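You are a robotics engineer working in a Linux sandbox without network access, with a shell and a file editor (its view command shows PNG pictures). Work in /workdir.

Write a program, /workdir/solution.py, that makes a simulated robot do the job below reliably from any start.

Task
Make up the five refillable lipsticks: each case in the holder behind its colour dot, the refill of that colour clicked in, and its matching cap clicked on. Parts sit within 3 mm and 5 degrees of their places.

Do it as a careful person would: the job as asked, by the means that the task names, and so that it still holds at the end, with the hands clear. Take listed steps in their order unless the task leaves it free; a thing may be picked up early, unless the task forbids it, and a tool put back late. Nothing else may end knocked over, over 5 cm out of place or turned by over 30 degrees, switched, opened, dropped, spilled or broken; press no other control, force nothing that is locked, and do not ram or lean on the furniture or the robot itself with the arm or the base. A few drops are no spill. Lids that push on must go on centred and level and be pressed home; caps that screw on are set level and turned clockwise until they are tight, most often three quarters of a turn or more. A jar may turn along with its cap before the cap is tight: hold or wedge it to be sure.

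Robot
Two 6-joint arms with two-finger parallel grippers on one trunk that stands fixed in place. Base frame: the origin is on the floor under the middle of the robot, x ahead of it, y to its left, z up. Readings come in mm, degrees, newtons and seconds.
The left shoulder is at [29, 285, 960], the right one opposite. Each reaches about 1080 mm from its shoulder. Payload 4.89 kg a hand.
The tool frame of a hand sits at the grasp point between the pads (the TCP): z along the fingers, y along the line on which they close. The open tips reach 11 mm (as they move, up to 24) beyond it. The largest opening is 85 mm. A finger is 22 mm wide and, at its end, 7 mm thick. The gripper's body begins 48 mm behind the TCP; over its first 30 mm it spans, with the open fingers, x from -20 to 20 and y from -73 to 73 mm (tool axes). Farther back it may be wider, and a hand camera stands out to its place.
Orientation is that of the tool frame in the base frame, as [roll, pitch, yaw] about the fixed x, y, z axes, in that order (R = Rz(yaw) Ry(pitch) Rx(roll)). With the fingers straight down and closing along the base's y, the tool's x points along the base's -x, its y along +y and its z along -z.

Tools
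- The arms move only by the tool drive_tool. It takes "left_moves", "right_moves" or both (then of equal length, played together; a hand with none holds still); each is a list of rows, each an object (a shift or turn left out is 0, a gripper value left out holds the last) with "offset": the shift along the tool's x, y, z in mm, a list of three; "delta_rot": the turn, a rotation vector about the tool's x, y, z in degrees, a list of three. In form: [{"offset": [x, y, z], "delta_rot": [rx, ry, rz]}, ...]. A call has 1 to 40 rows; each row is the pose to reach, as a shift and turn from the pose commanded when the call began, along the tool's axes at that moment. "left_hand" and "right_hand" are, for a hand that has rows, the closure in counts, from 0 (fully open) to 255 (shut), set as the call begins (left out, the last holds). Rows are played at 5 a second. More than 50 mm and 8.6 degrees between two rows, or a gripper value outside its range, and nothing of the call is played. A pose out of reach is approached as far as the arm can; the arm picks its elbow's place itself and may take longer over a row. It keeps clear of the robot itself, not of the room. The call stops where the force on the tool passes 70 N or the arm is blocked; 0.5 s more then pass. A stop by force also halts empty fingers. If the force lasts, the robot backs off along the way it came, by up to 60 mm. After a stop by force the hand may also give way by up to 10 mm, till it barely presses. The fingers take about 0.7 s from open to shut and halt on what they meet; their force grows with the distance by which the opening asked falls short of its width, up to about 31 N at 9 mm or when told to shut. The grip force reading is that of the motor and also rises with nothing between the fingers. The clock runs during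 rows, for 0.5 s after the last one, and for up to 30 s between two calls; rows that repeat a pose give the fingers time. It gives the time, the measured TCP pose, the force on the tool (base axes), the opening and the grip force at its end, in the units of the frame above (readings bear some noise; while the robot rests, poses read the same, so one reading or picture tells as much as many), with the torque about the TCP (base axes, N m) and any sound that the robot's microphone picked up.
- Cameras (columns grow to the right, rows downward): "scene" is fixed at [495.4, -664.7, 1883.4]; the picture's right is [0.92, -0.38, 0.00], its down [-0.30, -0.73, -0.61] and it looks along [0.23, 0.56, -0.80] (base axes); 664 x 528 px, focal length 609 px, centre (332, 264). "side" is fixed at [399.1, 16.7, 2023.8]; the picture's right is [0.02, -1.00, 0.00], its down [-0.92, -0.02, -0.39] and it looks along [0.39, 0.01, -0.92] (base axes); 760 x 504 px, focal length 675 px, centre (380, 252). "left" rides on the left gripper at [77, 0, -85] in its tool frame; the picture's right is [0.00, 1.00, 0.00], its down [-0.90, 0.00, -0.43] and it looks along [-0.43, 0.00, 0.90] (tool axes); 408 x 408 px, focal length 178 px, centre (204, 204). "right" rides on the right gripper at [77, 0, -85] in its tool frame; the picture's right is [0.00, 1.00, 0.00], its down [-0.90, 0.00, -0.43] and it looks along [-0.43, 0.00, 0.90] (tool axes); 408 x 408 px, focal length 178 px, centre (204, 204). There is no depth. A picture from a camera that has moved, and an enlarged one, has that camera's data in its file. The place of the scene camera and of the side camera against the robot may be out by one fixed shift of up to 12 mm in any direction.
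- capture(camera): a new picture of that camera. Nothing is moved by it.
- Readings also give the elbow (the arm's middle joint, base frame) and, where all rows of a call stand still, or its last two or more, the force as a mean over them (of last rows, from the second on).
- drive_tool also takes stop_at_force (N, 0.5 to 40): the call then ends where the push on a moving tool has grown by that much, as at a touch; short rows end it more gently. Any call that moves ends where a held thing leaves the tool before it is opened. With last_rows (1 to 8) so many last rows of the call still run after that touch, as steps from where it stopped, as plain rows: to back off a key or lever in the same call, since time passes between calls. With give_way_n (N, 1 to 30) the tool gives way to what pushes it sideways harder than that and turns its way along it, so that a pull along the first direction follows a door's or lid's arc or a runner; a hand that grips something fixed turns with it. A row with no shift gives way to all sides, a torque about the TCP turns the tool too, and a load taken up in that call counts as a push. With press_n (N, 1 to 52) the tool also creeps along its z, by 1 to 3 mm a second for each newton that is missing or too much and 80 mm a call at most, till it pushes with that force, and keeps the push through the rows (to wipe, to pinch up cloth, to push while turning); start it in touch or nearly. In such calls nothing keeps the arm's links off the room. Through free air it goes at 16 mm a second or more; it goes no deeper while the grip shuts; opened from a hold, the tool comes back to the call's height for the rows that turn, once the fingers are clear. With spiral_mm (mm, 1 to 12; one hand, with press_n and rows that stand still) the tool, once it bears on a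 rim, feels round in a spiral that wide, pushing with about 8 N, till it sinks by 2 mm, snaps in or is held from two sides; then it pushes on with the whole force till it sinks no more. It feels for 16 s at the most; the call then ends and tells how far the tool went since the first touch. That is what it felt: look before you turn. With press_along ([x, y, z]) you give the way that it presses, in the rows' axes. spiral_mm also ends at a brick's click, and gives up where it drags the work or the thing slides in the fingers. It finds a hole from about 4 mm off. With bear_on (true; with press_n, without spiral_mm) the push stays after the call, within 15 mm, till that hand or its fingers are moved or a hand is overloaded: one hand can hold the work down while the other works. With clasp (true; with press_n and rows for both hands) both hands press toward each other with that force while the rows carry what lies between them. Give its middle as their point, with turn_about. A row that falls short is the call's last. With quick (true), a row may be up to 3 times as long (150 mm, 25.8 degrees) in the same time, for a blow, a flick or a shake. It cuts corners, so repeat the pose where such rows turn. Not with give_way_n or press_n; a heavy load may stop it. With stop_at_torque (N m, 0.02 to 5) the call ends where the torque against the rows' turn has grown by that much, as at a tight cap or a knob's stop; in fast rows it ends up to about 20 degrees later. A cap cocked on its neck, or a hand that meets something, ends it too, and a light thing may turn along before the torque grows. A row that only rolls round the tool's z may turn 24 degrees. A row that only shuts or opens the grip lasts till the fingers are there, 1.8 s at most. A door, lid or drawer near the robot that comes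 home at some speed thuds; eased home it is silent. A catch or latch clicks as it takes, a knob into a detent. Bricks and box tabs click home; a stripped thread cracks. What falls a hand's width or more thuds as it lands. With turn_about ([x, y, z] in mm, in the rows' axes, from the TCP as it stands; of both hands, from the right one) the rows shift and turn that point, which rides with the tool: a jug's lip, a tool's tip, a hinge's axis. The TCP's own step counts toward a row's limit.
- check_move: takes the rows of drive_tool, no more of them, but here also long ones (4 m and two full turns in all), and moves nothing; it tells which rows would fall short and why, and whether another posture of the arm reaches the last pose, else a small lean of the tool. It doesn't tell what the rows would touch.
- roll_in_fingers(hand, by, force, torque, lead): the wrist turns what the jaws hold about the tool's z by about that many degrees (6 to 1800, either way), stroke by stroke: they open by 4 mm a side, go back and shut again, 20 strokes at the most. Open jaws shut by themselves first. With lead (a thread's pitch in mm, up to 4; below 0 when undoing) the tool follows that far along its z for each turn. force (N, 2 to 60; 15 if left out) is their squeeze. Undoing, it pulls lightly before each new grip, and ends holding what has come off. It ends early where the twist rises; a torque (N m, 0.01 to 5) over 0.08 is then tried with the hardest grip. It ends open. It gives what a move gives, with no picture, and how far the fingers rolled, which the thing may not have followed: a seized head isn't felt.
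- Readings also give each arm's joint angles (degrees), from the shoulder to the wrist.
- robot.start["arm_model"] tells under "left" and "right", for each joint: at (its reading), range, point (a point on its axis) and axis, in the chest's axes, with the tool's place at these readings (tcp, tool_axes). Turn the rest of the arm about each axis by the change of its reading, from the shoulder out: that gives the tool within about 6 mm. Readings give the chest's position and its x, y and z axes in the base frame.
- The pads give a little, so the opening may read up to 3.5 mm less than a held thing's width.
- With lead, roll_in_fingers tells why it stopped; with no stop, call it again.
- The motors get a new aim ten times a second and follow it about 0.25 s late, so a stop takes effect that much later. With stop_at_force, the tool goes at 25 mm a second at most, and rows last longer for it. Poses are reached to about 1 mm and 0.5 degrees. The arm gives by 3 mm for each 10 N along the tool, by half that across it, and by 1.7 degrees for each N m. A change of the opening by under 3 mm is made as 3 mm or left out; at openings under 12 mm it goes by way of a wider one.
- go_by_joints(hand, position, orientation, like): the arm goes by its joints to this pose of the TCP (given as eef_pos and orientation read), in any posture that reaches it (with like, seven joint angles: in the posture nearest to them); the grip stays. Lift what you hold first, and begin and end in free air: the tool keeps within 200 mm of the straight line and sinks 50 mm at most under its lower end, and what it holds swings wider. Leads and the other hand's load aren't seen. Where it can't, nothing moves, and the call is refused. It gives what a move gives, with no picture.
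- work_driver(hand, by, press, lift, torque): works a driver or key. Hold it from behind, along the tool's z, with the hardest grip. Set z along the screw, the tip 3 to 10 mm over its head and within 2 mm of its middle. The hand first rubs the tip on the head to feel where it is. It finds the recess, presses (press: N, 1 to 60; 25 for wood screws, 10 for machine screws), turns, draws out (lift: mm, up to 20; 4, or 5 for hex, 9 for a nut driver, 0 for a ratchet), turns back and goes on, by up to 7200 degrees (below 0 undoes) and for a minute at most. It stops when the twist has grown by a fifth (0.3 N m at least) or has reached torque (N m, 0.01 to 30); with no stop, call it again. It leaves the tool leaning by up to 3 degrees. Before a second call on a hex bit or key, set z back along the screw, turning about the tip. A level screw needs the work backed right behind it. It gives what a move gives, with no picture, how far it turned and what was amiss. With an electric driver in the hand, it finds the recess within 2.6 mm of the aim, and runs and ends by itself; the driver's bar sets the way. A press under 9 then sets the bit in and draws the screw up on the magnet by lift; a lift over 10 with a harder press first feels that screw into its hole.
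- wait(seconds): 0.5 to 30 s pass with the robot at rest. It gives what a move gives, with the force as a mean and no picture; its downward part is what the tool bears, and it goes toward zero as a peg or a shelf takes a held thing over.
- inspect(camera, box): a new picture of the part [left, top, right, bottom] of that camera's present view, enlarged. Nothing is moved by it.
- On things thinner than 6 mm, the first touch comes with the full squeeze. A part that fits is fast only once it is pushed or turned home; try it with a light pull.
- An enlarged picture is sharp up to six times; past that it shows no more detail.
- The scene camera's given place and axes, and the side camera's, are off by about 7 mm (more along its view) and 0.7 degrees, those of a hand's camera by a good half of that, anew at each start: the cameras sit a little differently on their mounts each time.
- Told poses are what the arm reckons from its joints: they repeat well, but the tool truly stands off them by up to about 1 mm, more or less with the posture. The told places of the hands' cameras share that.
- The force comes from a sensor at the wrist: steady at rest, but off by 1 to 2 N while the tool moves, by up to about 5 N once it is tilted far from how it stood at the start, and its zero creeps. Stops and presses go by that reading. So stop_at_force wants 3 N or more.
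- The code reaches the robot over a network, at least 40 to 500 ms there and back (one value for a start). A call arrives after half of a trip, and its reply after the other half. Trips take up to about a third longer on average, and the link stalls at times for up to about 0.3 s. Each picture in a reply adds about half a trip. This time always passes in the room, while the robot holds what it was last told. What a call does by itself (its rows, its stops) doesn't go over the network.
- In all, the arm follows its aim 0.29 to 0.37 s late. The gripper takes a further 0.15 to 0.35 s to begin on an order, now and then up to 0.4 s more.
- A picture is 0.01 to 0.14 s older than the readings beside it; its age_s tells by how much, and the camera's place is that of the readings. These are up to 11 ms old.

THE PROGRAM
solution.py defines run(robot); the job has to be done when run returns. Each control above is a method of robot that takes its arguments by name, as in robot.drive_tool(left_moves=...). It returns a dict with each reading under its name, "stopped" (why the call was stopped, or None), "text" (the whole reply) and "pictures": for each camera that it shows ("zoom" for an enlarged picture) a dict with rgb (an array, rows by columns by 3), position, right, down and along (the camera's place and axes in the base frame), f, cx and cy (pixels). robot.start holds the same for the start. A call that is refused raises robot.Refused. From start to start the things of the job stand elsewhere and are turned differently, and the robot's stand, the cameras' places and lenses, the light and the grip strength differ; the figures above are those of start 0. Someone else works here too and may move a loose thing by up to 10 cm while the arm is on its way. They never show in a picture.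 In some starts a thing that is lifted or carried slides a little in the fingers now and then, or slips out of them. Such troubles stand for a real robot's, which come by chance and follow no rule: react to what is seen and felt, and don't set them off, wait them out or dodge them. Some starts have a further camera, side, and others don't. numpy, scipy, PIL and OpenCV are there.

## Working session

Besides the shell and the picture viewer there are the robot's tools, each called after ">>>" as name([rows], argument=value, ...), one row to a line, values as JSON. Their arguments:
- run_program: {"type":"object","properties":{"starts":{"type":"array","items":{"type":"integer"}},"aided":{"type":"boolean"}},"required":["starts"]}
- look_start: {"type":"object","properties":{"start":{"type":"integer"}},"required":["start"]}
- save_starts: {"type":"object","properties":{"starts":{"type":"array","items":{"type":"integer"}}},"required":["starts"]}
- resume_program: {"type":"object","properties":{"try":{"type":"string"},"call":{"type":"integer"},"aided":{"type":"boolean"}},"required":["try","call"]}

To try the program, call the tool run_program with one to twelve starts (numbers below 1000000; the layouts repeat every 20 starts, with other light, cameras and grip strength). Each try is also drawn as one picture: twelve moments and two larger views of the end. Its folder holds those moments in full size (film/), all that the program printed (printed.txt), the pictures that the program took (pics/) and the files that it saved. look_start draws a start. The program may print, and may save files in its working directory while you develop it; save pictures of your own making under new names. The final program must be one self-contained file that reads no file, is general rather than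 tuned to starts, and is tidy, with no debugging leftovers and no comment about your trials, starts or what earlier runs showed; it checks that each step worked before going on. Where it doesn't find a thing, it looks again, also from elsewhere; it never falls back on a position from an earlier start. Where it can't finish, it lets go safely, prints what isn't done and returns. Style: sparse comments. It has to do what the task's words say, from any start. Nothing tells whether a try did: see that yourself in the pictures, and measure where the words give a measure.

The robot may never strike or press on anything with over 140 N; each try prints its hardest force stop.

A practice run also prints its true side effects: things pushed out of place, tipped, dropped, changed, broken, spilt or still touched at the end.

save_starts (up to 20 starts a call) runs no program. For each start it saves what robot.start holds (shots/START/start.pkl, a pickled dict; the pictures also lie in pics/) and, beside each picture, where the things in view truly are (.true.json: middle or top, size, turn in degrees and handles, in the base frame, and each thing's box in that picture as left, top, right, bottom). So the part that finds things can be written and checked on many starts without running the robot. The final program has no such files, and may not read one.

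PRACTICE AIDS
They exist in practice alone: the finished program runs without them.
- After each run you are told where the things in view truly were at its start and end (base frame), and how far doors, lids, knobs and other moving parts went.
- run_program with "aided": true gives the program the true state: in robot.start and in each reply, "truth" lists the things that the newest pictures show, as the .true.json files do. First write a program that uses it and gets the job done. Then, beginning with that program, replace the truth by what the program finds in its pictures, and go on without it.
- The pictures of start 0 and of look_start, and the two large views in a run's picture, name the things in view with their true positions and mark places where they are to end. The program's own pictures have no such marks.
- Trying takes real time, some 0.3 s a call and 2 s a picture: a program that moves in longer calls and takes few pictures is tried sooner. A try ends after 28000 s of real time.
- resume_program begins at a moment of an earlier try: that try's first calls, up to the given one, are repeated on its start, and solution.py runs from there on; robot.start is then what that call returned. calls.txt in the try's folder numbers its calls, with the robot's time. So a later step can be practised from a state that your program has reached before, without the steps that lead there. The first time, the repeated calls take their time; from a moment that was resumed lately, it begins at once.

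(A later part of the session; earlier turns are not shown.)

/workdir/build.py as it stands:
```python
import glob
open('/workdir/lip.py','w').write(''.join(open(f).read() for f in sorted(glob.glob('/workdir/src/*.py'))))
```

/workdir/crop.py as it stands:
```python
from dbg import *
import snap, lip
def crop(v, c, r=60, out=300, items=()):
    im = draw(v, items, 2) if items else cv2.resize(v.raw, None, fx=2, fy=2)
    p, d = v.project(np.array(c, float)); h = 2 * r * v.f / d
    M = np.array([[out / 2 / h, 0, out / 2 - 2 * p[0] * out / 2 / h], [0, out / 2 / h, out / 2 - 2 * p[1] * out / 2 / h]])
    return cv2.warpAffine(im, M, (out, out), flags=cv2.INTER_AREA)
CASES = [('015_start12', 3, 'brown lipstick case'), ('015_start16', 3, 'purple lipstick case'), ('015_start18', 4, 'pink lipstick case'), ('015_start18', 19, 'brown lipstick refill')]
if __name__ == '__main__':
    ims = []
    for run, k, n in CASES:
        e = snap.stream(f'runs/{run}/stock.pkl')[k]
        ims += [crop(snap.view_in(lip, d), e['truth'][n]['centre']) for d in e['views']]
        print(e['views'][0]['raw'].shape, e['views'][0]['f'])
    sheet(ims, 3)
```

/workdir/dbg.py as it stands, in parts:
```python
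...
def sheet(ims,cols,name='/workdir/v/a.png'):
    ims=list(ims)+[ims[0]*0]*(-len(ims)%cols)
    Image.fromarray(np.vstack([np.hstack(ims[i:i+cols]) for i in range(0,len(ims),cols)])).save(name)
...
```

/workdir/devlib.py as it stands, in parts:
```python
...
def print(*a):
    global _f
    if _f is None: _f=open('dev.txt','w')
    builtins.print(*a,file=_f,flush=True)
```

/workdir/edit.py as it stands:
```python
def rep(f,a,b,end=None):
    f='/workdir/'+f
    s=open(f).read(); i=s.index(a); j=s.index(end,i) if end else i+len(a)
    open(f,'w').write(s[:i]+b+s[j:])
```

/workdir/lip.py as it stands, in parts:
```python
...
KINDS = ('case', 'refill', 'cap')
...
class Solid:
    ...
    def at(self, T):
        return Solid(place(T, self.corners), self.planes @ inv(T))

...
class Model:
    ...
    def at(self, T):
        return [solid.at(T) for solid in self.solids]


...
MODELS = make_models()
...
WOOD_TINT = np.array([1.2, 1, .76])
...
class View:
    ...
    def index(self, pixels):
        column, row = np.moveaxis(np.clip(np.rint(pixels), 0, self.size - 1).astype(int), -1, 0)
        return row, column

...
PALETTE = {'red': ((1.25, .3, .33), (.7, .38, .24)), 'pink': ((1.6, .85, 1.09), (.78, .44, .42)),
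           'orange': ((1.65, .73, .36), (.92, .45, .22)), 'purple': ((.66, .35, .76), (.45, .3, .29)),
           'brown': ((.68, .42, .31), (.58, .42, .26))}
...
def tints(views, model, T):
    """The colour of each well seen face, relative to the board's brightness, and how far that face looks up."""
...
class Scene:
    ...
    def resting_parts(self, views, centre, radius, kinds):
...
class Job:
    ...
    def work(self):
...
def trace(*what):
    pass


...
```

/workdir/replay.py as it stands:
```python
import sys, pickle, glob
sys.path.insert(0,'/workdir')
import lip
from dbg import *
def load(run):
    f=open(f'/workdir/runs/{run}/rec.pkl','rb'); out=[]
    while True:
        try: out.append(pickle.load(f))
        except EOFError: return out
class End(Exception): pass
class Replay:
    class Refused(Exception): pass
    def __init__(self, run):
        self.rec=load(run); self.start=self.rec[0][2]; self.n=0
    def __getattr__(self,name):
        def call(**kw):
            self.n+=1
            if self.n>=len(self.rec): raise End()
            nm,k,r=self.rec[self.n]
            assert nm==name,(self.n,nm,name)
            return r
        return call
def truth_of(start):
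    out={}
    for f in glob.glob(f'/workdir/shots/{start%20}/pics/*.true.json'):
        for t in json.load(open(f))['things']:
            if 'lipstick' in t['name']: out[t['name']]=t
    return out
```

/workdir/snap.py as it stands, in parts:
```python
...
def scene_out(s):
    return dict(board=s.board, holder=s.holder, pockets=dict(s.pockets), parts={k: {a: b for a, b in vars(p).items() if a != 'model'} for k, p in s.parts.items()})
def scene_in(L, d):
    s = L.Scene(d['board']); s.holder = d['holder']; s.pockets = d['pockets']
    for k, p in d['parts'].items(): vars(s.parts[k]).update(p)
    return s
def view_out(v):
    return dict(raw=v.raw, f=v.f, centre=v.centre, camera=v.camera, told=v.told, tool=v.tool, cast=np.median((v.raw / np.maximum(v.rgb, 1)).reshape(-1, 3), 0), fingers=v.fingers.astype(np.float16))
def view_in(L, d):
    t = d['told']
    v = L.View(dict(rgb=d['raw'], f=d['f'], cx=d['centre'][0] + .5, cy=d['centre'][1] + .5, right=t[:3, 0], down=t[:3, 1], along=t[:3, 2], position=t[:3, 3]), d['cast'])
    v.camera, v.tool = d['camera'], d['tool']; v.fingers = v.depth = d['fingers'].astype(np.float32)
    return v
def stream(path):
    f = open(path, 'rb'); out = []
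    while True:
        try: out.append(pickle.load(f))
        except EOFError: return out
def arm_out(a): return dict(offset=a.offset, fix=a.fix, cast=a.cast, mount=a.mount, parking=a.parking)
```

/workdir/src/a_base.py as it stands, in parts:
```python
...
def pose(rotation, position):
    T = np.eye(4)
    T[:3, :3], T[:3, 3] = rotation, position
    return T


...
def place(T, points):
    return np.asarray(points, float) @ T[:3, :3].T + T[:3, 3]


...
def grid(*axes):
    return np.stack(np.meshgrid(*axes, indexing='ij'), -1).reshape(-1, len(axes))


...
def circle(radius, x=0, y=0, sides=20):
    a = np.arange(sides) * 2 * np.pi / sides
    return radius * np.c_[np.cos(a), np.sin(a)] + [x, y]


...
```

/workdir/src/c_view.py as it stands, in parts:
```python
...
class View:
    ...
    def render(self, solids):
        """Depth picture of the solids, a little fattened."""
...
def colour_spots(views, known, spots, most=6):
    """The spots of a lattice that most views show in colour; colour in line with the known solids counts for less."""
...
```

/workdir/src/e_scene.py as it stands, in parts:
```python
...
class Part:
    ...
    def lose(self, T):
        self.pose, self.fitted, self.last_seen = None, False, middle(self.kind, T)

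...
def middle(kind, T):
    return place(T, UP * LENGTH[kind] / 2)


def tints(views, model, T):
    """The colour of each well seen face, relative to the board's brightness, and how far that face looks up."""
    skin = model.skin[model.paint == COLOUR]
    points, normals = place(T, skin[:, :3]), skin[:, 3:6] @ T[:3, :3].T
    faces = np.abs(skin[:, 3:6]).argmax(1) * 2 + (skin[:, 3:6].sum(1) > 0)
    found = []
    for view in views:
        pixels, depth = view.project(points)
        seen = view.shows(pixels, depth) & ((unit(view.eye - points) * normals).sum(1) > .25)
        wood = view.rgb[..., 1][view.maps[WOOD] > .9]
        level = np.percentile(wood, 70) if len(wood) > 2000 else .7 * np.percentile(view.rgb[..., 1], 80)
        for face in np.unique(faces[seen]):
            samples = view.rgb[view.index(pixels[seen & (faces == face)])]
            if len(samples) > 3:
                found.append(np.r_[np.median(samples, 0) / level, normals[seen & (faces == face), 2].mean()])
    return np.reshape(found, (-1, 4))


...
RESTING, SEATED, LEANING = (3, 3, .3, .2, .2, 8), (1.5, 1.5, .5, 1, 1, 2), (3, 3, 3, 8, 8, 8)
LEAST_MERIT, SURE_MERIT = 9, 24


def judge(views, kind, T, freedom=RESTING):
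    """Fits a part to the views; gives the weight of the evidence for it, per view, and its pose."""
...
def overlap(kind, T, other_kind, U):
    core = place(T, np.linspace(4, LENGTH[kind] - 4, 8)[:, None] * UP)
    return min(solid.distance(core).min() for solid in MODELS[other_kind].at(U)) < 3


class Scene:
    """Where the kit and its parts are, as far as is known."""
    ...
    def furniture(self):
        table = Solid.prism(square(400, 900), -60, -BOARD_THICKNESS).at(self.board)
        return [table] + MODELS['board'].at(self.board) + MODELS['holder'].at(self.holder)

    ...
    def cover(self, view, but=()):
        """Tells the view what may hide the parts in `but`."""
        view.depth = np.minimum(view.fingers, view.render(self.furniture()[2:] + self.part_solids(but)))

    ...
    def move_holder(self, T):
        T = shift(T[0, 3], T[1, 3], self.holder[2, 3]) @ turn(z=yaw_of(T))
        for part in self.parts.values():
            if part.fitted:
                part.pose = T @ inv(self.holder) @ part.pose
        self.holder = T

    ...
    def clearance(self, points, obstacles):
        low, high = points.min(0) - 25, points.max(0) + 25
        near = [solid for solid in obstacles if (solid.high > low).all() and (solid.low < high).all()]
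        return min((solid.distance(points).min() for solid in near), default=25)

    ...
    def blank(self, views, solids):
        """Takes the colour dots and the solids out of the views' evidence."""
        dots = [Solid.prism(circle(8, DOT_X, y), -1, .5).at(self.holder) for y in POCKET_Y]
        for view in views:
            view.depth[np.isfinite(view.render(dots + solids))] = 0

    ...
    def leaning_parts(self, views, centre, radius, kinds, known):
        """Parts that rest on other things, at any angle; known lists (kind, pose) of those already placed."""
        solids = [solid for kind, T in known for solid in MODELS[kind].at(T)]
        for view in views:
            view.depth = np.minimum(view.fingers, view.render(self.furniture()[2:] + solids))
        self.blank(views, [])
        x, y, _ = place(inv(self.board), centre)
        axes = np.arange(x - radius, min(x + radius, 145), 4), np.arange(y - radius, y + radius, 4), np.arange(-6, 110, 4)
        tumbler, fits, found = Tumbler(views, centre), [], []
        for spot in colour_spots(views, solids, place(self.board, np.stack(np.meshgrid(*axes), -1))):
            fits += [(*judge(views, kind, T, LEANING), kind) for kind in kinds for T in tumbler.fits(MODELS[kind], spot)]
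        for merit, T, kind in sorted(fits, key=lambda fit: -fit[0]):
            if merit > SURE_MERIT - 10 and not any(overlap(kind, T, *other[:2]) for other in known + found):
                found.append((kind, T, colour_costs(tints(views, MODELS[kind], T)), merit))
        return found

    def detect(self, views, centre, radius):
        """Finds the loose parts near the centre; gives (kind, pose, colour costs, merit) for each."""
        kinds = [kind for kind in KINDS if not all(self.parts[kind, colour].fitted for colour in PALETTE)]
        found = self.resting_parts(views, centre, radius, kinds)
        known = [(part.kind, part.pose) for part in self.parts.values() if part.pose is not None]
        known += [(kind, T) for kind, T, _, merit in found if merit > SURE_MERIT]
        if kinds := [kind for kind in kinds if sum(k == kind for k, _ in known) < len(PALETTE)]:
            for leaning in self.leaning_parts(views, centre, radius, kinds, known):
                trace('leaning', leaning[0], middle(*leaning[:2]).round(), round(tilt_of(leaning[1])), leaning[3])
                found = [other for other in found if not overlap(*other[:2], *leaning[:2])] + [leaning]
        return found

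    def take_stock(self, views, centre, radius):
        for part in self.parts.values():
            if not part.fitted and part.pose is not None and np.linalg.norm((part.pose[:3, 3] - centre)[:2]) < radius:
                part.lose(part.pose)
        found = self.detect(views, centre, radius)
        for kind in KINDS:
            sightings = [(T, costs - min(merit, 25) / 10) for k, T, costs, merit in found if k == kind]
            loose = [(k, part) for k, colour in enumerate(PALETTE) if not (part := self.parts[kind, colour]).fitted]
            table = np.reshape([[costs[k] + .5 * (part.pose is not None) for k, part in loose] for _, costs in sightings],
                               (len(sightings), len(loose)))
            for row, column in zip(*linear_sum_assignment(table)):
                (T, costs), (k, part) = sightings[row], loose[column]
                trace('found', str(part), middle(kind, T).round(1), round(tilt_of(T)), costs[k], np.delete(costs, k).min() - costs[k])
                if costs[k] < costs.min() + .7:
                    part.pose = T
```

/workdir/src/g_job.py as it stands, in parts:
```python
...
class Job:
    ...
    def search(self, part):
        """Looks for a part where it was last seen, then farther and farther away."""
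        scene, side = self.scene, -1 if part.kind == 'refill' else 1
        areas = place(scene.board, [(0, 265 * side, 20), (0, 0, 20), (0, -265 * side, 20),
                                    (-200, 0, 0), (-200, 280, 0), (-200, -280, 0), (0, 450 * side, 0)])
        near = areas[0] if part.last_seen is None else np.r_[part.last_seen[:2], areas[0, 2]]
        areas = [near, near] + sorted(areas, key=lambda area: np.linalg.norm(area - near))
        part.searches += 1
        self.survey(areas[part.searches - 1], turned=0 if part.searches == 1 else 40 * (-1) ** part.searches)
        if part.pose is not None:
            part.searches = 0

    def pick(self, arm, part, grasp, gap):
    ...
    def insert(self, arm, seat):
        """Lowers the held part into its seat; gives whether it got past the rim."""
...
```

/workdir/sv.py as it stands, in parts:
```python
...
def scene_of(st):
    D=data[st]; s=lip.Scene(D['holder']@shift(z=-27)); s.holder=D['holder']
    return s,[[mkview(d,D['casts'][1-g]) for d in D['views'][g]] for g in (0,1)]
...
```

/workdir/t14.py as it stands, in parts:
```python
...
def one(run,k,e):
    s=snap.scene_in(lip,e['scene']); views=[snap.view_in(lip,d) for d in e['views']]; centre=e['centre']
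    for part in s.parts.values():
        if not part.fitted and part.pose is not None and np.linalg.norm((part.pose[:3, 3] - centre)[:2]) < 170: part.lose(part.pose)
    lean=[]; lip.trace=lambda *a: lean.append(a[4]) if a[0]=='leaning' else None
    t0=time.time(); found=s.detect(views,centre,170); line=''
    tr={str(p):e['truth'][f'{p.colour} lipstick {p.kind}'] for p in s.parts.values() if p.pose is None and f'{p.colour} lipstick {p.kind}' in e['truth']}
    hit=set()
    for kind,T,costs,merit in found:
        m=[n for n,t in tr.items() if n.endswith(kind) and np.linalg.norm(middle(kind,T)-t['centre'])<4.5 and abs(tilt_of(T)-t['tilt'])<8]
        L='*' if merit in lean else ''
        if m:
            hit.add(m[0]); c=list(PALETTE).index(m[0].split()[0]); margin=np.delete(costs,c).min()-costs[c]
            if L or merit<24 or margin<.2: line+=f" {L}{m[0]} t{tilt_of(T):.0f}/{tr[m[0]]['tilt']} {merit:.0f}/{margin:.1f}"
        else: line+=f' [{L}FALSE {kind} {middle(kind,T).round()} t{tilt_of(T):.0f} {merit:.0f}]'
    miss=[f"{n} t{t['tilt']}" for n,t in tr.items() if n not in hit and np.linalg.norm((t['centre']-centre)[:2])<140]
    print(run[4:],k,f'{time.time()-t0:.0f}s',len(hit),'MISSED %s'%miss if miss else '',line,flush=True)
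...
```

View /workdir/v/a.png

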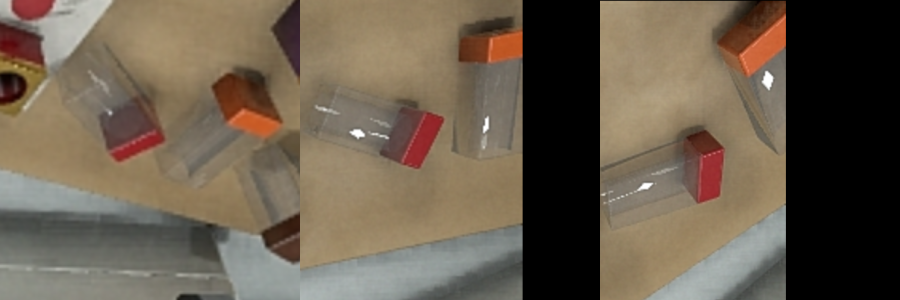

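```bash
cd /workdir && python3 - <<'EOF'
import sys; sys.path.insert(0,'/workdir')
from edit import rep
rep('src/e_scene.py', "LEAST_MERIT, SURE_MERIT = 9, 24\n", "LEAST_MERIT, FAIR_MERIT, SURE_MERIT = 9, 22, {'case': 40, 'refill': 24, 'cap': 28}\n")
rep('src/e_scene.py', """        for view in views:
            view.depth = np.minimum(view.fingers, view.render(self.furniture()[2:] + solids))
        self.blank(views, [])""", """        for view in views:
            view.depth = np.minimum(view.fingers, view.render(self.furniture()[2:] + solids))
        self.blank(views, [])
        solids += self.furniture()""")
rep('src/e_scene.py', "colour_spots(views, solids, place", "colour_spots(views, parts, place")
rep('src/e_scene.py', """        solids = [solid for kind, T in known for solid in MODELS[kind].at(T)]
""", """        parts = [solid for kind, T in known for solid in MODELS[kind].at(T)]
""")
rep('src/e_scene.py', "view.render(self.furniture()[2:] + solids))\n        self.blank(views, [])\n        solids += self.furniture()", "view.render(self.furniture()[2:] + parts))\n        self.blank(views, [])")
rep('src/e_scene.py', """            if merit > SURE_MERIT - 10 and not any(overlap(kind, T, *other[:2]) for other in known + found):""",
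"""            points = place(T, MODELS[kind].edges[:, :3])
            borne = self.clearance(points, self.furniture() + parts) < 4 and self.clearance(points, self.furniture()[:2]) > -4
            if merit > FAIR_MERIT and borne and not any(overlap(kind, T, *other[:2]) for other in known + found):""")
rep('src/e_scene.py', "if merit > SURE_MERIT]", "if merit > SURE_MERIT[kind]]")
rep('src/e_scene.py', """                found = [other for other in found if not overlap(*other[:2], *leaning[:2])] + [leaning]
""", """                clashes = [overlap(*other[:2], *leaning[:2]) for other in found]
                if all(leaning[3] > 1.2 * other[3] for other, clash in zip(found, clashes) if clash):
                    found = [other for other, clash in zip(found, clashes) if not clash] + [leaning]
""")
rep('src/e_scene.py', """                part.lose(part.pose)
        found = self.detect(views, centre, radius)""", """                for view in views:
                    self.cover(view, [part])
                merit, part.pose = judge(views, part.kind, part.pose)
                if merit < SURE_MERIT[part.kind]:
                    part.lose(part.pose)
        found = self.detect(views, centre, radius)""")
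rep('src/e_scene.py', """                    part.pose = T
""", """                    part.pose, part.searches = T, 0
""")
rep('src/g_job.py', """        if part.pose is not None:
            part.searches = 0
""", "")
rep('t14.py', "    for part in s.parts.values():\n        if not part.fitted and part.pose is not None and np.linalg.norm((part.pose[:3, 3] - centre)[:2]) < 170: part.lose(part.pose)\n", "")
rep('t14.py', "t0=time.time(); found=s.detect(views,centre,170); line=''\n", """t0=time.time(); line=''; box={}
    def spy(*a):
        box['none']=[p for p in s.parts.values() if p.pose is None]; box['found']=Scene.detect(s,*a); return box['found']
    s.detect=spy; s.take_stock(views,centre,170); found=box['found']
    for p in s.parts.values():
        t=e['truth'].get(f'{p.colour} lipstick {p.kind}')
        if t and p.pose is not None and not p.fitted and np.linalg.norm((middle(p.kind,p.pose)-centre)[:2])<140 and np.linalg.norm(middle(p.kind,p.pose)-t['centre'])>4.5: line+=f' WRONG {p}'
""")
rep('t14.py', "for p in s.parts.values() if p.pose is None and f'", "for p in box['none'] if f'")
EOF
python3 build.py; export OMP_NUM_THREADS=1; (python3 t14.py 015_start12 015_start13 015_start1 > /tmp/a.txt 2>&1 &) ; timeout 570 python3 t14.py 015_start16 015_start18:2,3,4,5,6,15,16,17,19,20 015_start19 | grep -v "s [0-9]*  $"; sleep 60; grep -v "s [0-9]*  $" /tmp/a.txt
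```

```text
start16 0 14s 5   brown refill t0/0 24/0.7
start16 3 6s 1   *purple case t43/45 57/1.8
start16 4 5s 1   *purple case t44/45 53/2.4
start16 5 6s 1   *purple case t43/45 53/2.3
start16 10 4s 1   *brown case t2/0 40/0.1
start16 12 7s 2   *purple case t43/45 59/1.6
start16 13 7s 2   *purple case t43/45 57/1.6
start16 14 7s 2   *purple case t44/45 54/1.0
start16 15 7s 2   *purple case t45/45 57/1.6
start16 16 7s 3   *purple case t43/45 58/1.5
start18 2 7s 1   *pink case t17/17 75/1.4
start18 3 6s 1   *pink case t16/17 73/1.7
start18 4 7s 2   *pink case t16/15 75/1.1 *orange case t1/0 68/0.4
start18 5 7s 2   WRONG brown cap [FALSE cap [737. 101. 807.] t90 10] *pink case t16/15 78/1.8 *orange case t1/0 65/0.2
start18 6 10s 2   *pink case t16/15 66/0.8 *orange case t1/0 60/1.4
start18 15 7s 1   *brown refill t30/30 33/0.7
start18 16 7s 1   *brown refill t30/30 34/0.7
start18 17 4s 0 MISSED ['brown refill t30'] 
start18 19 7s 1   *brown refill t28/30 34/0.7
start18 20 6s 1   *brown refill t29/30 35/0.5
start19 1 3s 10   pink case t0/0 74/0.0
start19 5 7s 1   orange refill t0/0 24/1.9
start19 6 6s 1   purple refill t0/0 21/3.1
start12 2 2s 1   WRONG pink case red case t0/0 49/-0.6
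start12 3 6s 1   *brown case t53/52 68/0.5
start12 4 4s 0 MISSED ['brown case t52']  WRONG brown case [*FALSE case [704. -32. 826.] t68 36]
start12 5 5s 1   *brown case t53/52 61/0.9
start12 12 11s 2   brown case t0/0 28/-0.3 orange refill t0/0 17/1.7
start12 13 11s 2   brown case t0/0 24/-0.2 purple refill t0/0 16/2.8
start12 14 7s 2   brown case t0/0 21/-0.2
start13 1 3s 10   brown case t0/0 61/0.2
start13 5 6s 1   *pink case t90/90 53/1.6
start13 10 9s 1   red cap t90/90 23/2.5
start13 12 4s 1   red cap t90/90 20/1.9
start13 16 2s 0 MISSED ['red refill t90'] 
start13 19 5s 2   brown refill t0/0 22/0.4
start1 2 3s 1   red case t0/0 42/0.0
```

```bash
cd /workdir && cat > dumpfirst.py <<'EOF'
import sys
import lip as L, snap, pickle
from replay import Replay, End
for run in sys.argv[1:]:
    R = Replay(run); out = open(f'/workdir/runs/{run}/stock.pkl', 'wb'); count=[0]
    job = L.Job(R)
    def hook(self, views, centre, radius):
        truth = {t['name']: t for _, _, r in R.rec[:R.n + 1] for t in r.get('truth') or []}
        pickle.dump(dict(n=R.n, scene=snap.scene_out(self), views=[snap.view_out(v) for v in views], centre=centre, radius=radius, truth=truth, arms=[snap.arm_out(a) for a in job.arms]), out); out.flush()
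        count[0]+=1
        if count[0]==2: raise End()
    L.Scene.take_stock = hook
    try: job.work()
    except (End, AssertionError) as e: print(run, 'ended', R.n, repr(e))
EOF
sed -i 's/fingers=v.fingers.astype(np.float16)/fingers=np.minimum(v.fingers, 6e4).astype(np.float16)/' snap.py
export OMP_NUM_THREADS=1; (python3 dumpfirst.py 014_start{2,3,4,5,6,7,8,9} > /tmp/a.txt 2>&1 &); python3 dumpfirst.py 014_start{11,14,15} 017_start{200,210,216,218}; sleep 20; cat /tmp/a.txt; cat sv.py | head -30
```

```text
014_start11 ended 47 End()
014_start14 ended 47 End()
014_start15 ended 47 End()
017_start200 ended 47 End()
017_start210 ended 47 End()
017_start216 ended 47 End()
017_start218 ended 46 End()
014_start2 ended 47 End()
014_start3 ended 47 End()
014_start4 ended 47 End()
014_start5 ended 47 End()
014_start6 ended 46 End()
014_start7 ended 47 End()
014_start8 ended 47 End()
014_start9 ended 47 End()
from replay import *
data=pickle.load(open('/workdir/v/surveys.pkl','rb'))
def mkview(d,cast):
    c=d['camera']
    v=lip.View(dict(right=c[:3,0],down=c[:3,1],along=c[:3,2],position=c[:3,3],f=d['f'],cx=d['centre'][0]+.5,cy=d['centre'][1]+.5,rgb=d['raw']),cast)
    v.fingers=v.depth=d['fingers']; v.tool=d['tool']
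    return v
def scene_of(st):
    D=data[st]; s=lip.Scene(D['holder']@shift(z=-27)); s.holder=D['holder']
    return s,[[mkview(d,D['casts'][1-g]) for d in D['views'][g]] for g in (0,1)]
def true_pose(t):
    kind=t['name'].split()[-1]
    if t['tilt']<45: R=turn(z=t['yaw'])
    else: R=turn(z=t['yaw'])@turn(x=90)
    return kind,shift(*t['centre'])@R@shift(z=-LENGTH[kind]/2)
```

```bash
cd /workdir && cat > colset.py <<'EOF'
"""collects colour samples of truly labelled parts from the first surveys"""
from crop import *
import sv
out=[]
def add(tag,s,views,centre,truth):
    for kind,T,costs,merit in s.resting_parts(views,centre,170,KINDS):
        for n,t in truth.items():
            if n.endswith('lipstick '+kind) and n.split()[0] in PALETTE and np.linalg.norm(middle(kind,T)-t['centre'])<4.5:
                for v in views: s.cover(v)
                out.append(dict(tag=tag,kind=kind,colour=n.split()[0],costs=costs,merit=merit,T=T,samples=tints(views,MODELS[kind],T)))
if sys.argv[1]=='sv':
    for st in sv.data:
        s,G=sv.scene_of(st)
        for g,y in ((0,-265),(1,265)): add(f'sv{st}',s,G[g],place(s.board,(0,y,20)),sv.truth_of(st))
else:
    for f in sorted(glob.glob('runs/*/stock.pkl')):
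        for e in snap.stream(f)[:2]:
            s=snap.scene_in(lip,e['scene'])
            for p in s.parts.values(): p.pose=None
            add(f[5:-10],s,[snap.view_in(lip,d) for d in e['views']],e['centre'],e['truth'])
pickle.dump(out,open(f'v/col_{sys.argv[1]}.pkl','wb'))
EOF
cat > colrep.py <<'EOF'
from dbg import *
from itertools import permutations
D=sum([pickle.load(open(f'v/col_{a}.pkl','rb')) for a in ('sv','runs')],[]); C=list(PALETTE)
for kind in KINDS:
    rows=[]; single=[]
    for tag in sorted({d['tag'] for d in D}):
        g={d['colour']:d for d in D if d['tag']==tag and d['kind']==kind}
        if len(g)<5: print('short',tag,kind,list(g)); continue
        M=np.array([g[c]['costs'] for c in C])
        m,p=min((M[range(5),p].sum()-M.trace(),p) for p in permutations(range(5)) if p!=(0,1,2,3,4))
        rows.append((round(m,2),tag,[C[i] for i in range(5) if p[i]!=i])); single+=[np.delete(M[i],i).min()-M[i,i] for i in range(5)]
    print(kind,len(rows),sorted(rows)[:7],'single',np.percentile(single,[0,2,5,10,50]))
EOF
export OMP_NUM_THREADS=1; python3 colset.py sv & python3 colset.py runs; wait; python3 colrep.py
```

```text
case 30 [(np.float64(0.74), '014_start6', ['red', 'brown']), (np.float64(1.07), '017_start218', ['red', 'brown']), (np.float64(1.14), '017_start216', ['red', 'brown']), (np.float64(1.2), '015_start18', ['red', 'brown']), (np.float64(1.21), '014_start5', ['red', 'brown']), (np.float64(1.3), '014_start3', ['red', 'brown']), (np.float64(1.4), '015_start13', ['red', 'brown'])] single [-0.25  0.2   0.41  0.56  1.07]
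refill 30 [(np.float64(1.9), 'sv139', ['red', 'orange']), (np.float64(2.2), '014_start3', ['red', 'orange']), (np.float64(2.24), '014_start2', ['red', 'orange']), (np.float64(2.38), '014_start6', ['red', 'orange']), (np.float64(2.4), '017_start216', ['red', 'orange']), (np.float64(2.41), '014_start7', ['red', 'orange']), (np.float64(2.48), 'sv10', ['red', 'orange'])] single [0.22 0.37 0.49 0.55 1.41]
cap 30 [(np.float64(2.51), '014_start8', ['red', 'orange']), (np.float64(2.79), '014_start14', ['red', 'orange']), (np.float64(2.79), '014_start3', ['red', 'orange']), (np.float64(2.8), '014_start7', ['red', 'orange']), (np.float64(2.82), '015_start19', ['pink', 'brown']), (np.float64(2.86), 'sv126', ['red', 'orange']), (np.float64(2.91), '014_start5', ['red', 'brown'])] single [0.32 0.52 0.58 0.65 1.68]
```

```bash
cd /workdir && cat > t16.py <<'EOF'
from dbg import *
D=sum([pickle.load(open(f'v/col_{a}.pkl','rb')) for a in ('sv','runs')],[])
col={'red':(255,0,0),'pink':(255,120,220),'orange':(255,160,0),'purple':(120,0,255),'brown':(90,60,20)}
ims=[]
for kind,up in (('case',0),('case',1),('refill',0),('cap',1)):
  for mode in (0,1):
    im=np.full((300,500,3),255,np.uint8)
    for d in D:
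        if d['kind']==kind:
            for r,g,b,u in d['samples']:
                if (u>.5)==up:
                    x,y=(g/r,b/g/2) if mode==0 else (g/r,r/2)
                    cv2.circle(im,(int(x*420),int(300-y*300)),2,col[d['colour']],-1)
    cv2.putText(im,f"{kind} up{up} x=g/r y={'b/g/2' if mode==0 else 'r/2'}",(5,15),0,.5,(0,0,0)); im[:,-1]=0; im[-1]=0; ims.append(im)
sheet(ims,2)
EOF
python3 t16.py
```

```text
(no output)
```

View /workdir/v/a.png

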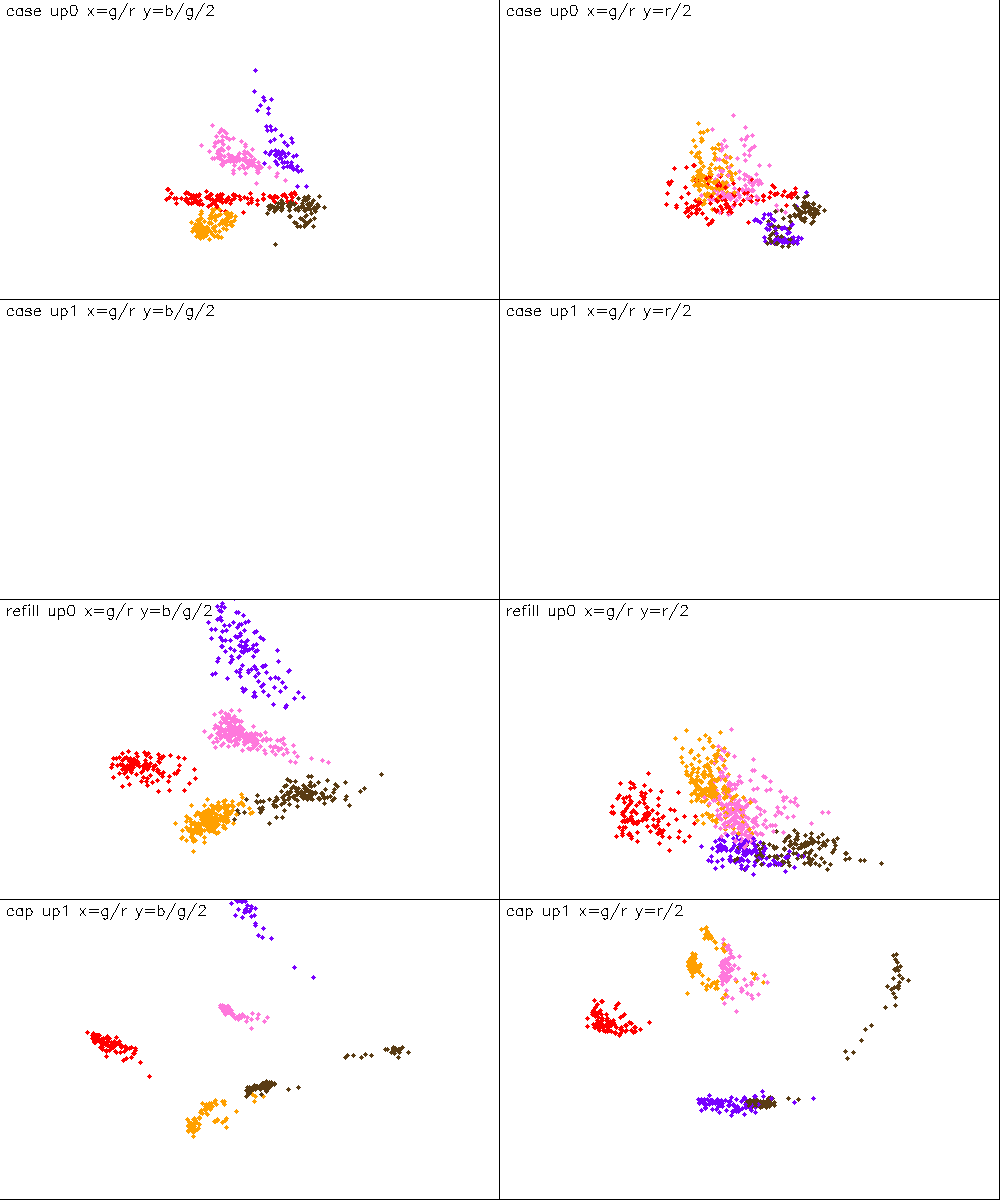

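```bash
cd /workdir && cat > colset2.py <<'EOF'
from crop import *
out=[]
for f in sys.argv[2:]:
    for k,e in enumerate(snap.stream(f'runs/{f}/stock.pkl')[2:21]):
        s=snap.scene_in(lip,e['scene']); views=[snap.view_in(lip,d) for d in e['views']]
        for p in s.parts.values():
            if not p.fitted: p.pose=None
        for kind,T,costs,merit in s.resting_parts(views,e['centre'],170,KINDS):
            for n,t in e['truth'].items():
                if n.endswith('lipstick '+kind) and n.split()[0] in PALETTE and np.linalg.norm(middle(kind,T)-t['centre'])<4.5:
                    for v in views: s.cover(v)
                    out.append(dict(tag=f'{f}:{k}',kind=kind,colour=n.split()[0],costs=costs,merit=merit,T=T,samples=tints(views,MODELS[kind],T)))
        for p in s.parts.values():
            if p.fitted and p.kind=='case' and not s.parts['cap',p.colour].fitted and np.linalg.norm(p.pose[:3,3]-e['centre'])<140:
                for v in views: s.cover(v,[p])
                merit,T=judge(views,p.kind,p.pose)
                if merit>25: out.append(dict(tag=f'{f}:{k}s',kind='case',colour=p.colour,merit=merit,T=T,samples=tints(views,MODELS['case'],T)))
pickle.dump(out,open(f'v/col_{sys.argv[1]}.pkl','wb'))
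EOF
export OMP_NUM_THREADS=1; python3 colset2.py l1 015_start1 015_start12 015_start19 & python3 colset2.py l2 015_start13 015_start16 015_start18; wait
cat > colfit.py <<'EOF'
from dbg import *
from itertools import permutations
import lip
D=sum([pickle.load(open(f'v/col_{a}.pkl','rb')) for a in ('sv','runs')],[]); C=list(PALETTE)
Dl=sum([pickle.load(open(f'v/col_{a}.pkl','rb')) for a in ('l1','l2')],[])
def report(fn,quiet=False):
    tot=0
    for kind in KINDS:
        rows=[]; single=[]
        for tag in sorted({d['tag'] for d in D}):
            g={d['colour']:d for d in D if d['tag']==tag and d['kind']==kind}
            M=np.array([fn(g[c]['samples']) for c in C])
            rows.append(min(M[range(5),p].sum()-M.trace() for p in permutations(range(5)) if p!=(0,1,2,3,4))); single+=[np.delete(M[i],i).min()-M[i,i] for i in range(5)]
        late=[]
        for d in Dl:
            if d['kind']==kind: c=fn(d['samples']); i=C.index(d['colour']); late.append(np.delete(c,i).min()-c[i])
        print(kind,'joint',np.percentile(rows,[0,10,50]),'single',np.percentile(single,[0,2,10,50]),'late',len(late),np.percentile(late,[0,2,5,10,50]),(np.array(late)<0).sum())
if __name__=='__main__':
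    report(lip.colour_costs)
    S=np.vstack([np.c_[d['samples'],[C.index(d['colour'])]*len(d['samples']),[KINDS.index(d['kind'])]*len(d['samples'])] for d in D+Dl if len(d['samples'])])
    from scipy.optimize import nnls
    for k in range(3):
      for up in (0,1):
        for c in range(5):
            s=S[(S[:,4]==c)&(S[:,5]==k)&((S[:,3]>.5)==up)]
            if len(s)>5:
                A=np.c_[np.array(PALETTE[C[c]][0])**2.2,WOOD_TINT**2.2,np.ones(3)]
                X=np.array([np.r_[(f:=nnls(A,q[:3]**2.2))[0],f[1]/np.linalg.norm(q[:3]**2.2)] for q in s])
                print(KINDS[k],up,C[c],len(s),'own',np.percentile(X[:,0],[5,50,95]),'wood',np.percentile(X[:,1],[5,50,95]),'white',np.percentile(X[:,2],[5,50,95]),'res',np.percentile(X[:,3],[50,95]))
EOF
python3 colfit.py
```

```text
case joint [0.74 1.19 1.88] single [-0.25  0.2   0.56  1.07] late 166 [-0.85 -0.68 -0.61 -0.51  0.56] 48
refill joint [2.03 2.41 2.73] single [0.2  0.36 0.56 1.41] late 63 [-0.03  0.24  0.34  0.46  1.11] 1
cap joint [2.51 2.8  3.13] single [0.32 0.52 0.65 1.68] late 103 [0.34 0.47 0.62 0.85 1.7 ] 0
case 0 red 235 own [0.08 0.16 0.29] wood [0.02 0.06 0.18] white [0.   0.   0.08] res [0.02 0.06]
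case 0 pink 234 own [0.08 0.15 0.32] wood [0.01 0.06 0.17] white [0.   0.   0.03] res [0.1  0.19]
case 0 orange 213 own [0.08 0.19 0.33] wood [0.   0.03 0.09] white [0.   0.   0.06] res [0.01 0.03]
case 0 purple 188 own [0.02 0.11 0.28] wood [0.01 0.07 0.15] white [0.   0.   0.05] res [0.09 0.18]
case 0 brown 199 own [0.05 0.3  0.61] wood [0.   0.03 0.11] white [0.   0.   0.06] res [0.05 0.11]
case 1 pink 9 own [0.07 0.2  0.83] wood [0.   0.17 0.37] white [0.   0.   0.07] res [0.12 0.22]
case 1 orange 25 own [0.62 0.84 0.97] wood [0.   0.01 0.1 ] white [0.   0.   0.01] res [0.01 0.01]
refill 0 red 139 own [0.07 0.15 0.3 ] wood [0.   0.01 0.03] white [0.   0.   0.02] res [0.01 0.02]
refill 0 pink 342 own [0.04 0.1  0.28] wood [0.   0.03 0.12] white [0.   0.   0.04] res [0.04 0.11]
refill 0 orange 257 own [0.07 0.16 0.32] wood [0.   0.03 0.07] white [0.   0.   0.01] res [0.01 0.03]
refill 0 purple 167 own [0.04 0.11 0.24] wood [0.   0.02 0.04] white [0.   0.   0.02] res [0.06 0.16]
refill 0 brown 190 own [0.03 0.13 0.28] wood [0.   0.01 0.06] white [0.   0.   0.03] res [0.03 0.09]
refill 1 red 102 own [0.21 0.53 0.83] wood [0.   0.   0.02] white [0.   0.04 0.15] res [0.   0.01]
refill 1 pink 157 own [0.39 0.57 0.84] wood [0.   0.01 0.1 ] white [0.   0.   0.07] res [0.03 0.05]
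refill 1 orange 117 own [0.38 0.6  0.85] wood [0.   0.03 0.11] white [0.   0.02 0.13] res [0.   0.01]
refill 1 purple 121 own [0.35 0.62 1.  ] wood [0.   0.02 0.06] white [0.   0.01 0.21] res [0.   0.04]
refill 1 brown 135 own [0.32 0.51 0.87] wood [0.   0.   0.05] white [0.   0.01 0.21] res [0.01 0.03]
cap 0 red 253 own [0.16 0.23 0.43] wood [0.01 0.05 0.18] white [0.   0.   0.06] res [0.02 0.04]
cap 0 pink 157 own [0.11 0.23 0.49] wood [0.   0.05 0.17] white [0. 0. 0.] res [0.11 0.19]
cap 0 orange 199 own [0.12 0.24 0.52] wood [0.   0.03 0.2 ] white [0.   0.   0.01] res [0.01 0.02]
cap 0 purple 152 own [0.03 0.18 0.37] wood [0.02 0.06 0.16] white [0.   0.   0.15] res [0.08 0.17]
cap 0 brown 160 own [0.17 0.34 0.51] wood [0.   0.03 0.14] white [0.   0.   0.03] res [0.03 0.06]
cap 1 red 192 own [0.67 0.84 1.02] wood [0.   0.   0.05] white [0.   0.   0.14] res [0.   0.01]
cap 1 pink 129 own [0.63 0.84 1.09] wood [0.   0.   0.09] white [0.   0.03 0.26] res [0.   0.01]
cap 1 orange 159 own [0.55 0.84 1.06] wood [0.   0.05 0.32] white [0.   0.   0.12] res [0.   0.02]
cap 1 purple 126 own [0.67 0.89 1.07] wood [0.   0.   0.03] white [0.   0.   0.09] res [0.01 0.04]
cap 1 brown 132 own [0.67 0.87 1.09] wood [0.   0.   0.03] white [0.   0.01 2.34] res [0.01 0.04]
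```

```bash
cd /workdir && cat > colfit2.py <<'EOF'
from colfit import *
from functools import partial
TOPS=np.array([v[0] for v in PALETTE.values()])
def costs(samples,a=2,side0=-1.6,b=25,c=4,err=.025,wmax=1,up0=-.2,hues=(0,.5,1),e0=.005):
    shade, warm, glare, hue = grid(np.linspace(-3.5, .5, 25), np.linspace(0, wmax, 4), np.r_[0, np.geomspace(.01, 2, 16)], hues).T[..., None]
    rgb, upward = samples[:, :3], samples[:, 3:] > .5
    odd = np.where(upward, a * (shade.T - up0) ** 2 + c * np.sqrt(glare.T) + 4 * warm.T + 2*hue.T, a * (shade.T - side0) ** 2 + b * glare.T)
    out=[]
    for top in TOPS:
        looks = (np.exp(shade) * (top * WOOD_TINT ** warm) ** 2.2 + glare * WOOD_TINT ** (2.2 * hue)) ** (1 / 2.2)
        error = np.linalg.norm(rgb[:, None] - looks, axis=-1) / (err * rgb.max(1, keepdims=True) + e0)
        out.append(np.log1p((error ** 2 + odd).min(1)).mean() if len(samples) else 2.)
    return np.array(out)
if __name__=='__main__':
    for kw in eval(sys.argv[1]):
        print(kw); report(partial(costs,**kw))
EOF
export OMP_NUM_THREADS=1; python3 colfit2.py "[{},dict(b=8),dict(a=1,b=8)]" > /tmp/a.txt & python3 colfit2.py "[dict(a=4,b=8),dict(err=.015,b=8),dict(wmax=1.5,b=8)]"; wait; cat /tmp/a.txt
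```

```text
{'a': 4, 'b': 8}
case joint [0.12 0.61 1.05] single [-1.8  -0.83 -0.46  0.6 ] late 166 [-0.77 -0.2   0.15  0.3   1.  ] 4
refill joint [2.17 2.34 2.84] single [-0.25  0.05  0.53  1.92] late 63 [-0.36 -0.27  0.04  0.47  1.68] 3
cap joint [2.66 2.83 3.06] single [0.6  0.99 1.29 1.63] late 103 [0.41 0.75 0.89 1.1  1.57] 0
{'err': 0.015, 'b': 8}
case joint [0.02 0.44 0.95] single [-1.88 -1.08 -0.75  0.6 ] late 166 [-0.84  0.06  0.19  0.26  1.04] 3
refill joint [2.91 3.05 3.44] single [0.2  0.57 0.88 1.92] late 63 [0.13 0.21 0.29 0.77 1.73] 0
cap joint [2.85 3.11 3.5 ] single [0.97 1.11 1.27 1.77] late 103 [0.77 0.87 1.04 1.13 1.69] 0
{'wmax': 1.5, 'b': 8}
case joint [-0.09  0.19  0.59] single [-1.22 -0.81 -0.56  0.52] late 166 [-1.04 -0.12 -0.01  0.16  0.77] 10
refill joint [1.96 2.04 2.39] single [-0.48 -0.15  0.36  1.61] late 63 [-0.45 -0.41 -0.31  0.34  1.39] 5
cap joint [2.26 2.56 2.83] single [0.73 0.89 1.14 1.49] late 103 [0.45 0.58 0.81 1.   1.42] 0
{}
case joint [0.27 0.47 0.85] single [-1.52 -0.76 -0.56  0.64] late 166 [-0.82 -0.1   0.02  0.16  0.88] 7
refill joint [2.49 2.62 2.95] single [0.2  0.44 0.79 1.72] late 63 [0.06 0.13 0.29 0.71 1.57] 0
cap joint [2.37 2.7  2.9 ] single [0.9  1.01 1.11 1.48] late 103 [0.54 0.75 0.82 1.01 1.45] 0
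{'b': 8}
case joint [0.18 0.64 1.01] single [-1.67 -0.77 -0.55  0.6 ] late 166 [-0.77 -0.01  0.2   0.27  0.93] 4
refill joint [2.49 2.57 2.95] single [0.07 0.36 0.69 1.79] late 63 [-0.02  0.02  0.18  0.61  1.61] 2
cap joint [2.57 2.83 3.03] single [0.73 0.99 1.19 1.51] late 103 [0.55 0.72 0.9  1.05 1.47] 0
{'a': 1, 'b': 8}
case joint [0.25 0.42 0.87] single [-1.53 -0.86 -0.61  0.51] late 166 [-0.75 -0.03  0.11  0.18  0.84] 4
refill joint [2.66 2.79 2.95] single [0.34 0.57 0.83 1.67] late 63 [0.26 0.28 0.39 0.7  1.5 ] 0
cap joint [2.5  2.62 2.97] single [0.83 0.9  1.02 1.47] late 103 [0.69 0.71 0.85 0.95 1.39] 0
```

```bash
cd /workdir && cat > colfit3.py <<'EOF'
from colfit import *
from functools import partial
TOPS=np.array([v[0] for v in PALETTE.values()]); FL=np.array([v[1] for v in PALETTE.values()])
def costs(samples,a=4,b=40,dim=.47,err=.025,smax=1.2,e0=.005,fl=FL,sp=0):
    side, shade, glare = grid(np.linspace(0, smax, 9), np.linspace(-1.2, .4, 17), np.r_[0, np.geomspace(.004, 1, 14)]).T[..., None]
    rgb, upward = samples[:, :3], samples[:, 3:] > .5
    odd = np.where(upward, a*shade.T**2+4 * np.sqrt(glare.T) + 4 * side.T, a*(shade.T-np.log(dim)*(1-side.T))**2+b * glare.T*(1+sp*side.T))
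    out=[]
    for top,flank in zip(TOPS,fl):
        looks = ((np.exp(shade) * np.power(top, 1 - side) * np.power(flank, side)) ** 2.2 + glare) ** (1 / 2.2)
        error = np.linalg.norm(rgb[:, None] - looks, axis=-1) / (err * rgb.max(1, keepdims=True) + e0)
        out.append(np.log1p((error ** 2 + odd).min(1)).mean() if len(samples) else 2.)
    return np.array(out)
if __name__=='__main__':
    for kw in eval(sys.argv[1]):
        print(kw); report(partial(costs,**kw))
EOF
export OMP_NUM_THREADS=1; python3 colfit3.py "[{},dict(b=15),dict(b=10,sp=8),dict(b=10,sp=8,a=8)]" > /tmp/a.txt & python3 colfit3.py "[dict(b=10,sp=8,err=.015),dict(b=10,sp=8,smax=1.35),dict(b=10,sp=20),dict(b=10,sp=8,a=2)]"; wait; cat /tmp/a.txt
```

```text
{'b': 10, 'sp': 8, 'err': 0.015}
case joint [1.18 1.52 2.02] single [-0.47 -0.25  0.1   0.73] late 166 [-0.77 -0.33 -0.16  0.11  0.79] 12
refill joint [2.97 3.52 4.01] single [0.42 0.63 0.8  1.84] late 63 [0.39 0.47 0.58 0.65 1.39] 0
cap joint [3.04 3.36 3.7 ] single [0.14 0.48 0.68 1.78] late 103 [0.07 0.5  0.68 0.91 1.81] 0
{'b': 10, 'sp': 8, 'smax': 1.35}
case joint [0.88 1.02 1.37] single [-0.34 -0.2   0.09  0.63] late 166 [-0.59 -0.22 -0.16 -0.01  0.65] 17
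refill joint [2.39 2.68 3.1 ] single [0.46 0.58 0.7  1.34] late 63 [0.47 0.54 0.58 0.65 1.16] 0
cap joint [2.34 2.57 2.92] single [0.37 0.57 0.72 1.43] late 103 [0.17 0.65 0.72 0.87 1.48] 0
{'b': 10, 'sp': 20}
case joint [1.02 1.13 1.48] single [-0.2  -0.12  0.11  0.74] late 166 [-0.59 -0.4  -0.23 -0.04  0.67] 21
refill joint [2.38 2.66 3.11] single [0.52 0.57 0.74 1.38] late 63 [0.4  0.47 0.56 0.7  1.15] 0
cap joint [2.26 2.52 3.03] single [0.5  0.62 0.87 1.41] late 103 [0.35 0.76 0.83 0.93 1.48] 0
{'b': 10, 'sp': 8, 'a': 2}
case joint [1.03 1.26 1.6 ] single [-0.31 -0.18  0.16  0.67] late 166 [-0.59 -0.3  -0.17 -0.01  0.65] 17
refill joint [2.58 2.85 3.31] single [0.47 0.62 0.75 1.46] late 63 [0.43 0.48 0.51 0.65 1.12] 0
cap joint [2.37 2.66 3.08] single [0.33 0.55 0.7  1.45] late 103 [0.2  0.58 0.73 0.9  1.52] 0
{}
case joint [1.2  1.49 1.84] single [-0.32 -0.02  0.31  0.79] late 166 [-0.55 -0.26 -0.14 -0.03  0.84] 22
refill joint [2.41 2.87 3.3 ] single [0.54 0.68 0.81 1.57] late 63 [0.51 0.56 0.65 0.68 1.3 ] 0
cap joint [2.6  2.93 3.27] single [0.28 0.49 0.65 1.62] late 103 [0.24 0.54 0.66 0.84 1.69] 0
{'b': 15}
case joint [1.25 1.4  1.82] single [-0.65 -0.23  0.1   0.62] late 166 [-0.6  -0.24 -0.08  0.12  0.83] 13
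refill joint [2.47 2.99 3.38] single [0.53 0.61 0.82 1.55] late 63 [0.4  0.54 0.56 0.67 1.3 ] 0
cap joint [2.68 2.96 3.31] single [0.23 0.46 0.64 1.56] late 103 [0.22 0.54 0.6  0.79 1.57] 0
{'b': 10, 'sp': 8}
case joint [1.17 1.34 1.65] single [-0.23 -0.07  0.17  0.7 ] late 166 [-0.54 -0.21 -0.12  0.    0.68] 16
refill joint [2.42 2.79 3.23] single [0.55 0.6  0.77 1.42] late 63 [0.43 0.5  0.58 0.7  1.13] 0
cap joint [2.4  2.68 3.1 ] single [0.42 0.58 0.75 1.46] late 103 [0.28 0.68 0.76 0.92 1.52] 0
{'b': 10, 'sp': 8, 'a': 8}
case joint [1.31 1.44 1.7 ] single [-0.13 -0.05  0.22  0.75] late 166 [-0.45 -0.19 -0.07  0.05  0.7 ] 14
refill joint [2.21 2.69 3.15] single [0.45 0.58 0.73 1.39] late 63 [0.36 0.45 0.53 0.7  1.11] 0
cap joint [2.45 2.72 3.11] single [0.54 0.64 0.83 1.48] late 103 [0.39 0.75 0.82 0.94 1.53] 0
```

```bash
cd /workdir && cat > colfit4.py <<'EOF'
from colfit3 import *
rng=np.random.default_rng(0)
items=[d for d in D+Dl if d['kind']=='case' and len(d['samples'])]+[d for d in D+Dl if d['kind']!='case'][::5]
tags=sorted({d['tag'].split(':')[0] for d in items}); train=set(tags[int(sys.argv[1])::2]) if sys.argv[1]!='all' else set(tags)
def kw(x): return dict(a=8*np.exp(x[0]),b=25*np.exp(x[1]),dim=.47*np.exp(x[2]/3),err=.02,fl=FL*np.exp(x[3:].reshape(5,3)/8))
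def loss(x,sel):
    m=[]
    for d in sel:
        c=costs(d['samples'],**kw(x)); i=C.index(d['colour']); m.append(np.delete(c,i).min()-c[i])
    return np.log1p(np.exp(-3*np.array(m))).mean()+.002*x@x, np.array(m)
tr=[d for d in items if d['tag'].split(':')[0] in train]; te=[d for d in items if d['tag'].split(':')[0] not in train] or tr
x=np.zeros(18); best=loss(x,tr)[0]; t0=time.time()
print('start',best,np.percentile(loss(x,te)[1],[0,2,10,50]))
for step in (.5,.5,.25,.25,.25):
    for i in range(18):
        for s in (step,-step):
            y=x.copy(); y[i]+=s; l=loss(y,tr)[0]
            if l<best: best,x=l,y; break
    print(round(time.time()-t0),best,np.percentile(loss(x,te)[1],[0,2,10,50]),flush=True)
    if time.time()-t0>400: break
print(kw(x)); report(partial(costs,**kw(x)))
EOF
export OMP_NUM_THREADS=1; python3 colfit4.py 0 > /tmp/a.txt & python3 colfit4.py all; wait; cat /tmp/a.txt
```

```text
start 0.1505429177280692 [-0.68 -0.16  0.19  1.03]
25 0.11992114395334616 [-0.79 -0.15  0.35  1.2 ]
55 0.11992114395334616 [-0.79 -0.15  0.35  1.2 ]
83 0.11623016291225638 [-0.75 -0.13  0.35  1.26]
110 0.11504950012397305 [-0.7  -0.09  0.36  1.27]
140 0.11504950012397305 [-0.7  -0.09  0.36  1.27]
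{'a': np.float64(16.9360001329014), 'b': np.float64(41.218031767503206), 'dim': np.float64(0.47), 'err': 0.02, 'fl': array([[0.7 , 0.35, 0.24],
       [0.78, 0.45, 0.38],
       [0.92, 0.45, 0.23],
       [0.46, 0.3 , 0.31],
       [0.58, 0.43, 0.25]])}
case joint [1.3  1.76 2.09] single [-0.7   0.01  0.32  1.15] late 166 [-0.46 -0.1   0.    0.17  1.07] 9
refill joint [2.3  2.7  3.42] single [0.39 0.63 0.94 1.67] late 63 [0.06 0.45 0.62 0.79 1.44] 0
cap joint [3.13 3.27 3.62] single [0.6  0.76 1.02 1.76] late 103 [0.55 0.89 0.93 1.13 1.71] 0
start 0.17956833857708304 [-0.58 -0.01  0.29  1.16]
11 0.14281065749730454 [-0.75 -0.03  0.42  1.22]
26 0.14249376885303872 [-0.71  0.03  0.46  1.3 ]
40 0.138631900963524 [-0.94  0.02  0.45  1.25]
55 0.13718907764975316 [-0.99  0.01  0.45  1.3 ]
69 0.1366568798269374 [-0.93 -0.    0.49  1.32]
{'a': np.float64(13.189770165601026), 'b': np.float64(41.218031767503206), 'dim': np.float64(0.4324208748757819), 'err': 0.02, 'fl': array([[0.7 , 0.35, 0.23],
       [0.78, 0.44, 0.39],
       [0.92, 0.46, 0.23],
       [0.45, 0.29, 0.31],
       [0.6 , 0.43, 0.24]])}
case joint [1.39 1.63 2.01] single [-0.93  0.    0.31  1.14] late 166 [-0.38 -0.22  0.01  0.14  1.1 ] 8
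refill joint [2.45 3.   3.51] single [0.48 0.77 0.98 1.61] late 63 [0.4  0.49 0.68 0.84 1.43] 0
cap joint [3.07 3.3  3.55] single [0.6  0.76 0.96 1.74] late 103 [0.62 0.89 0.98 1.12 1.72] 0
```

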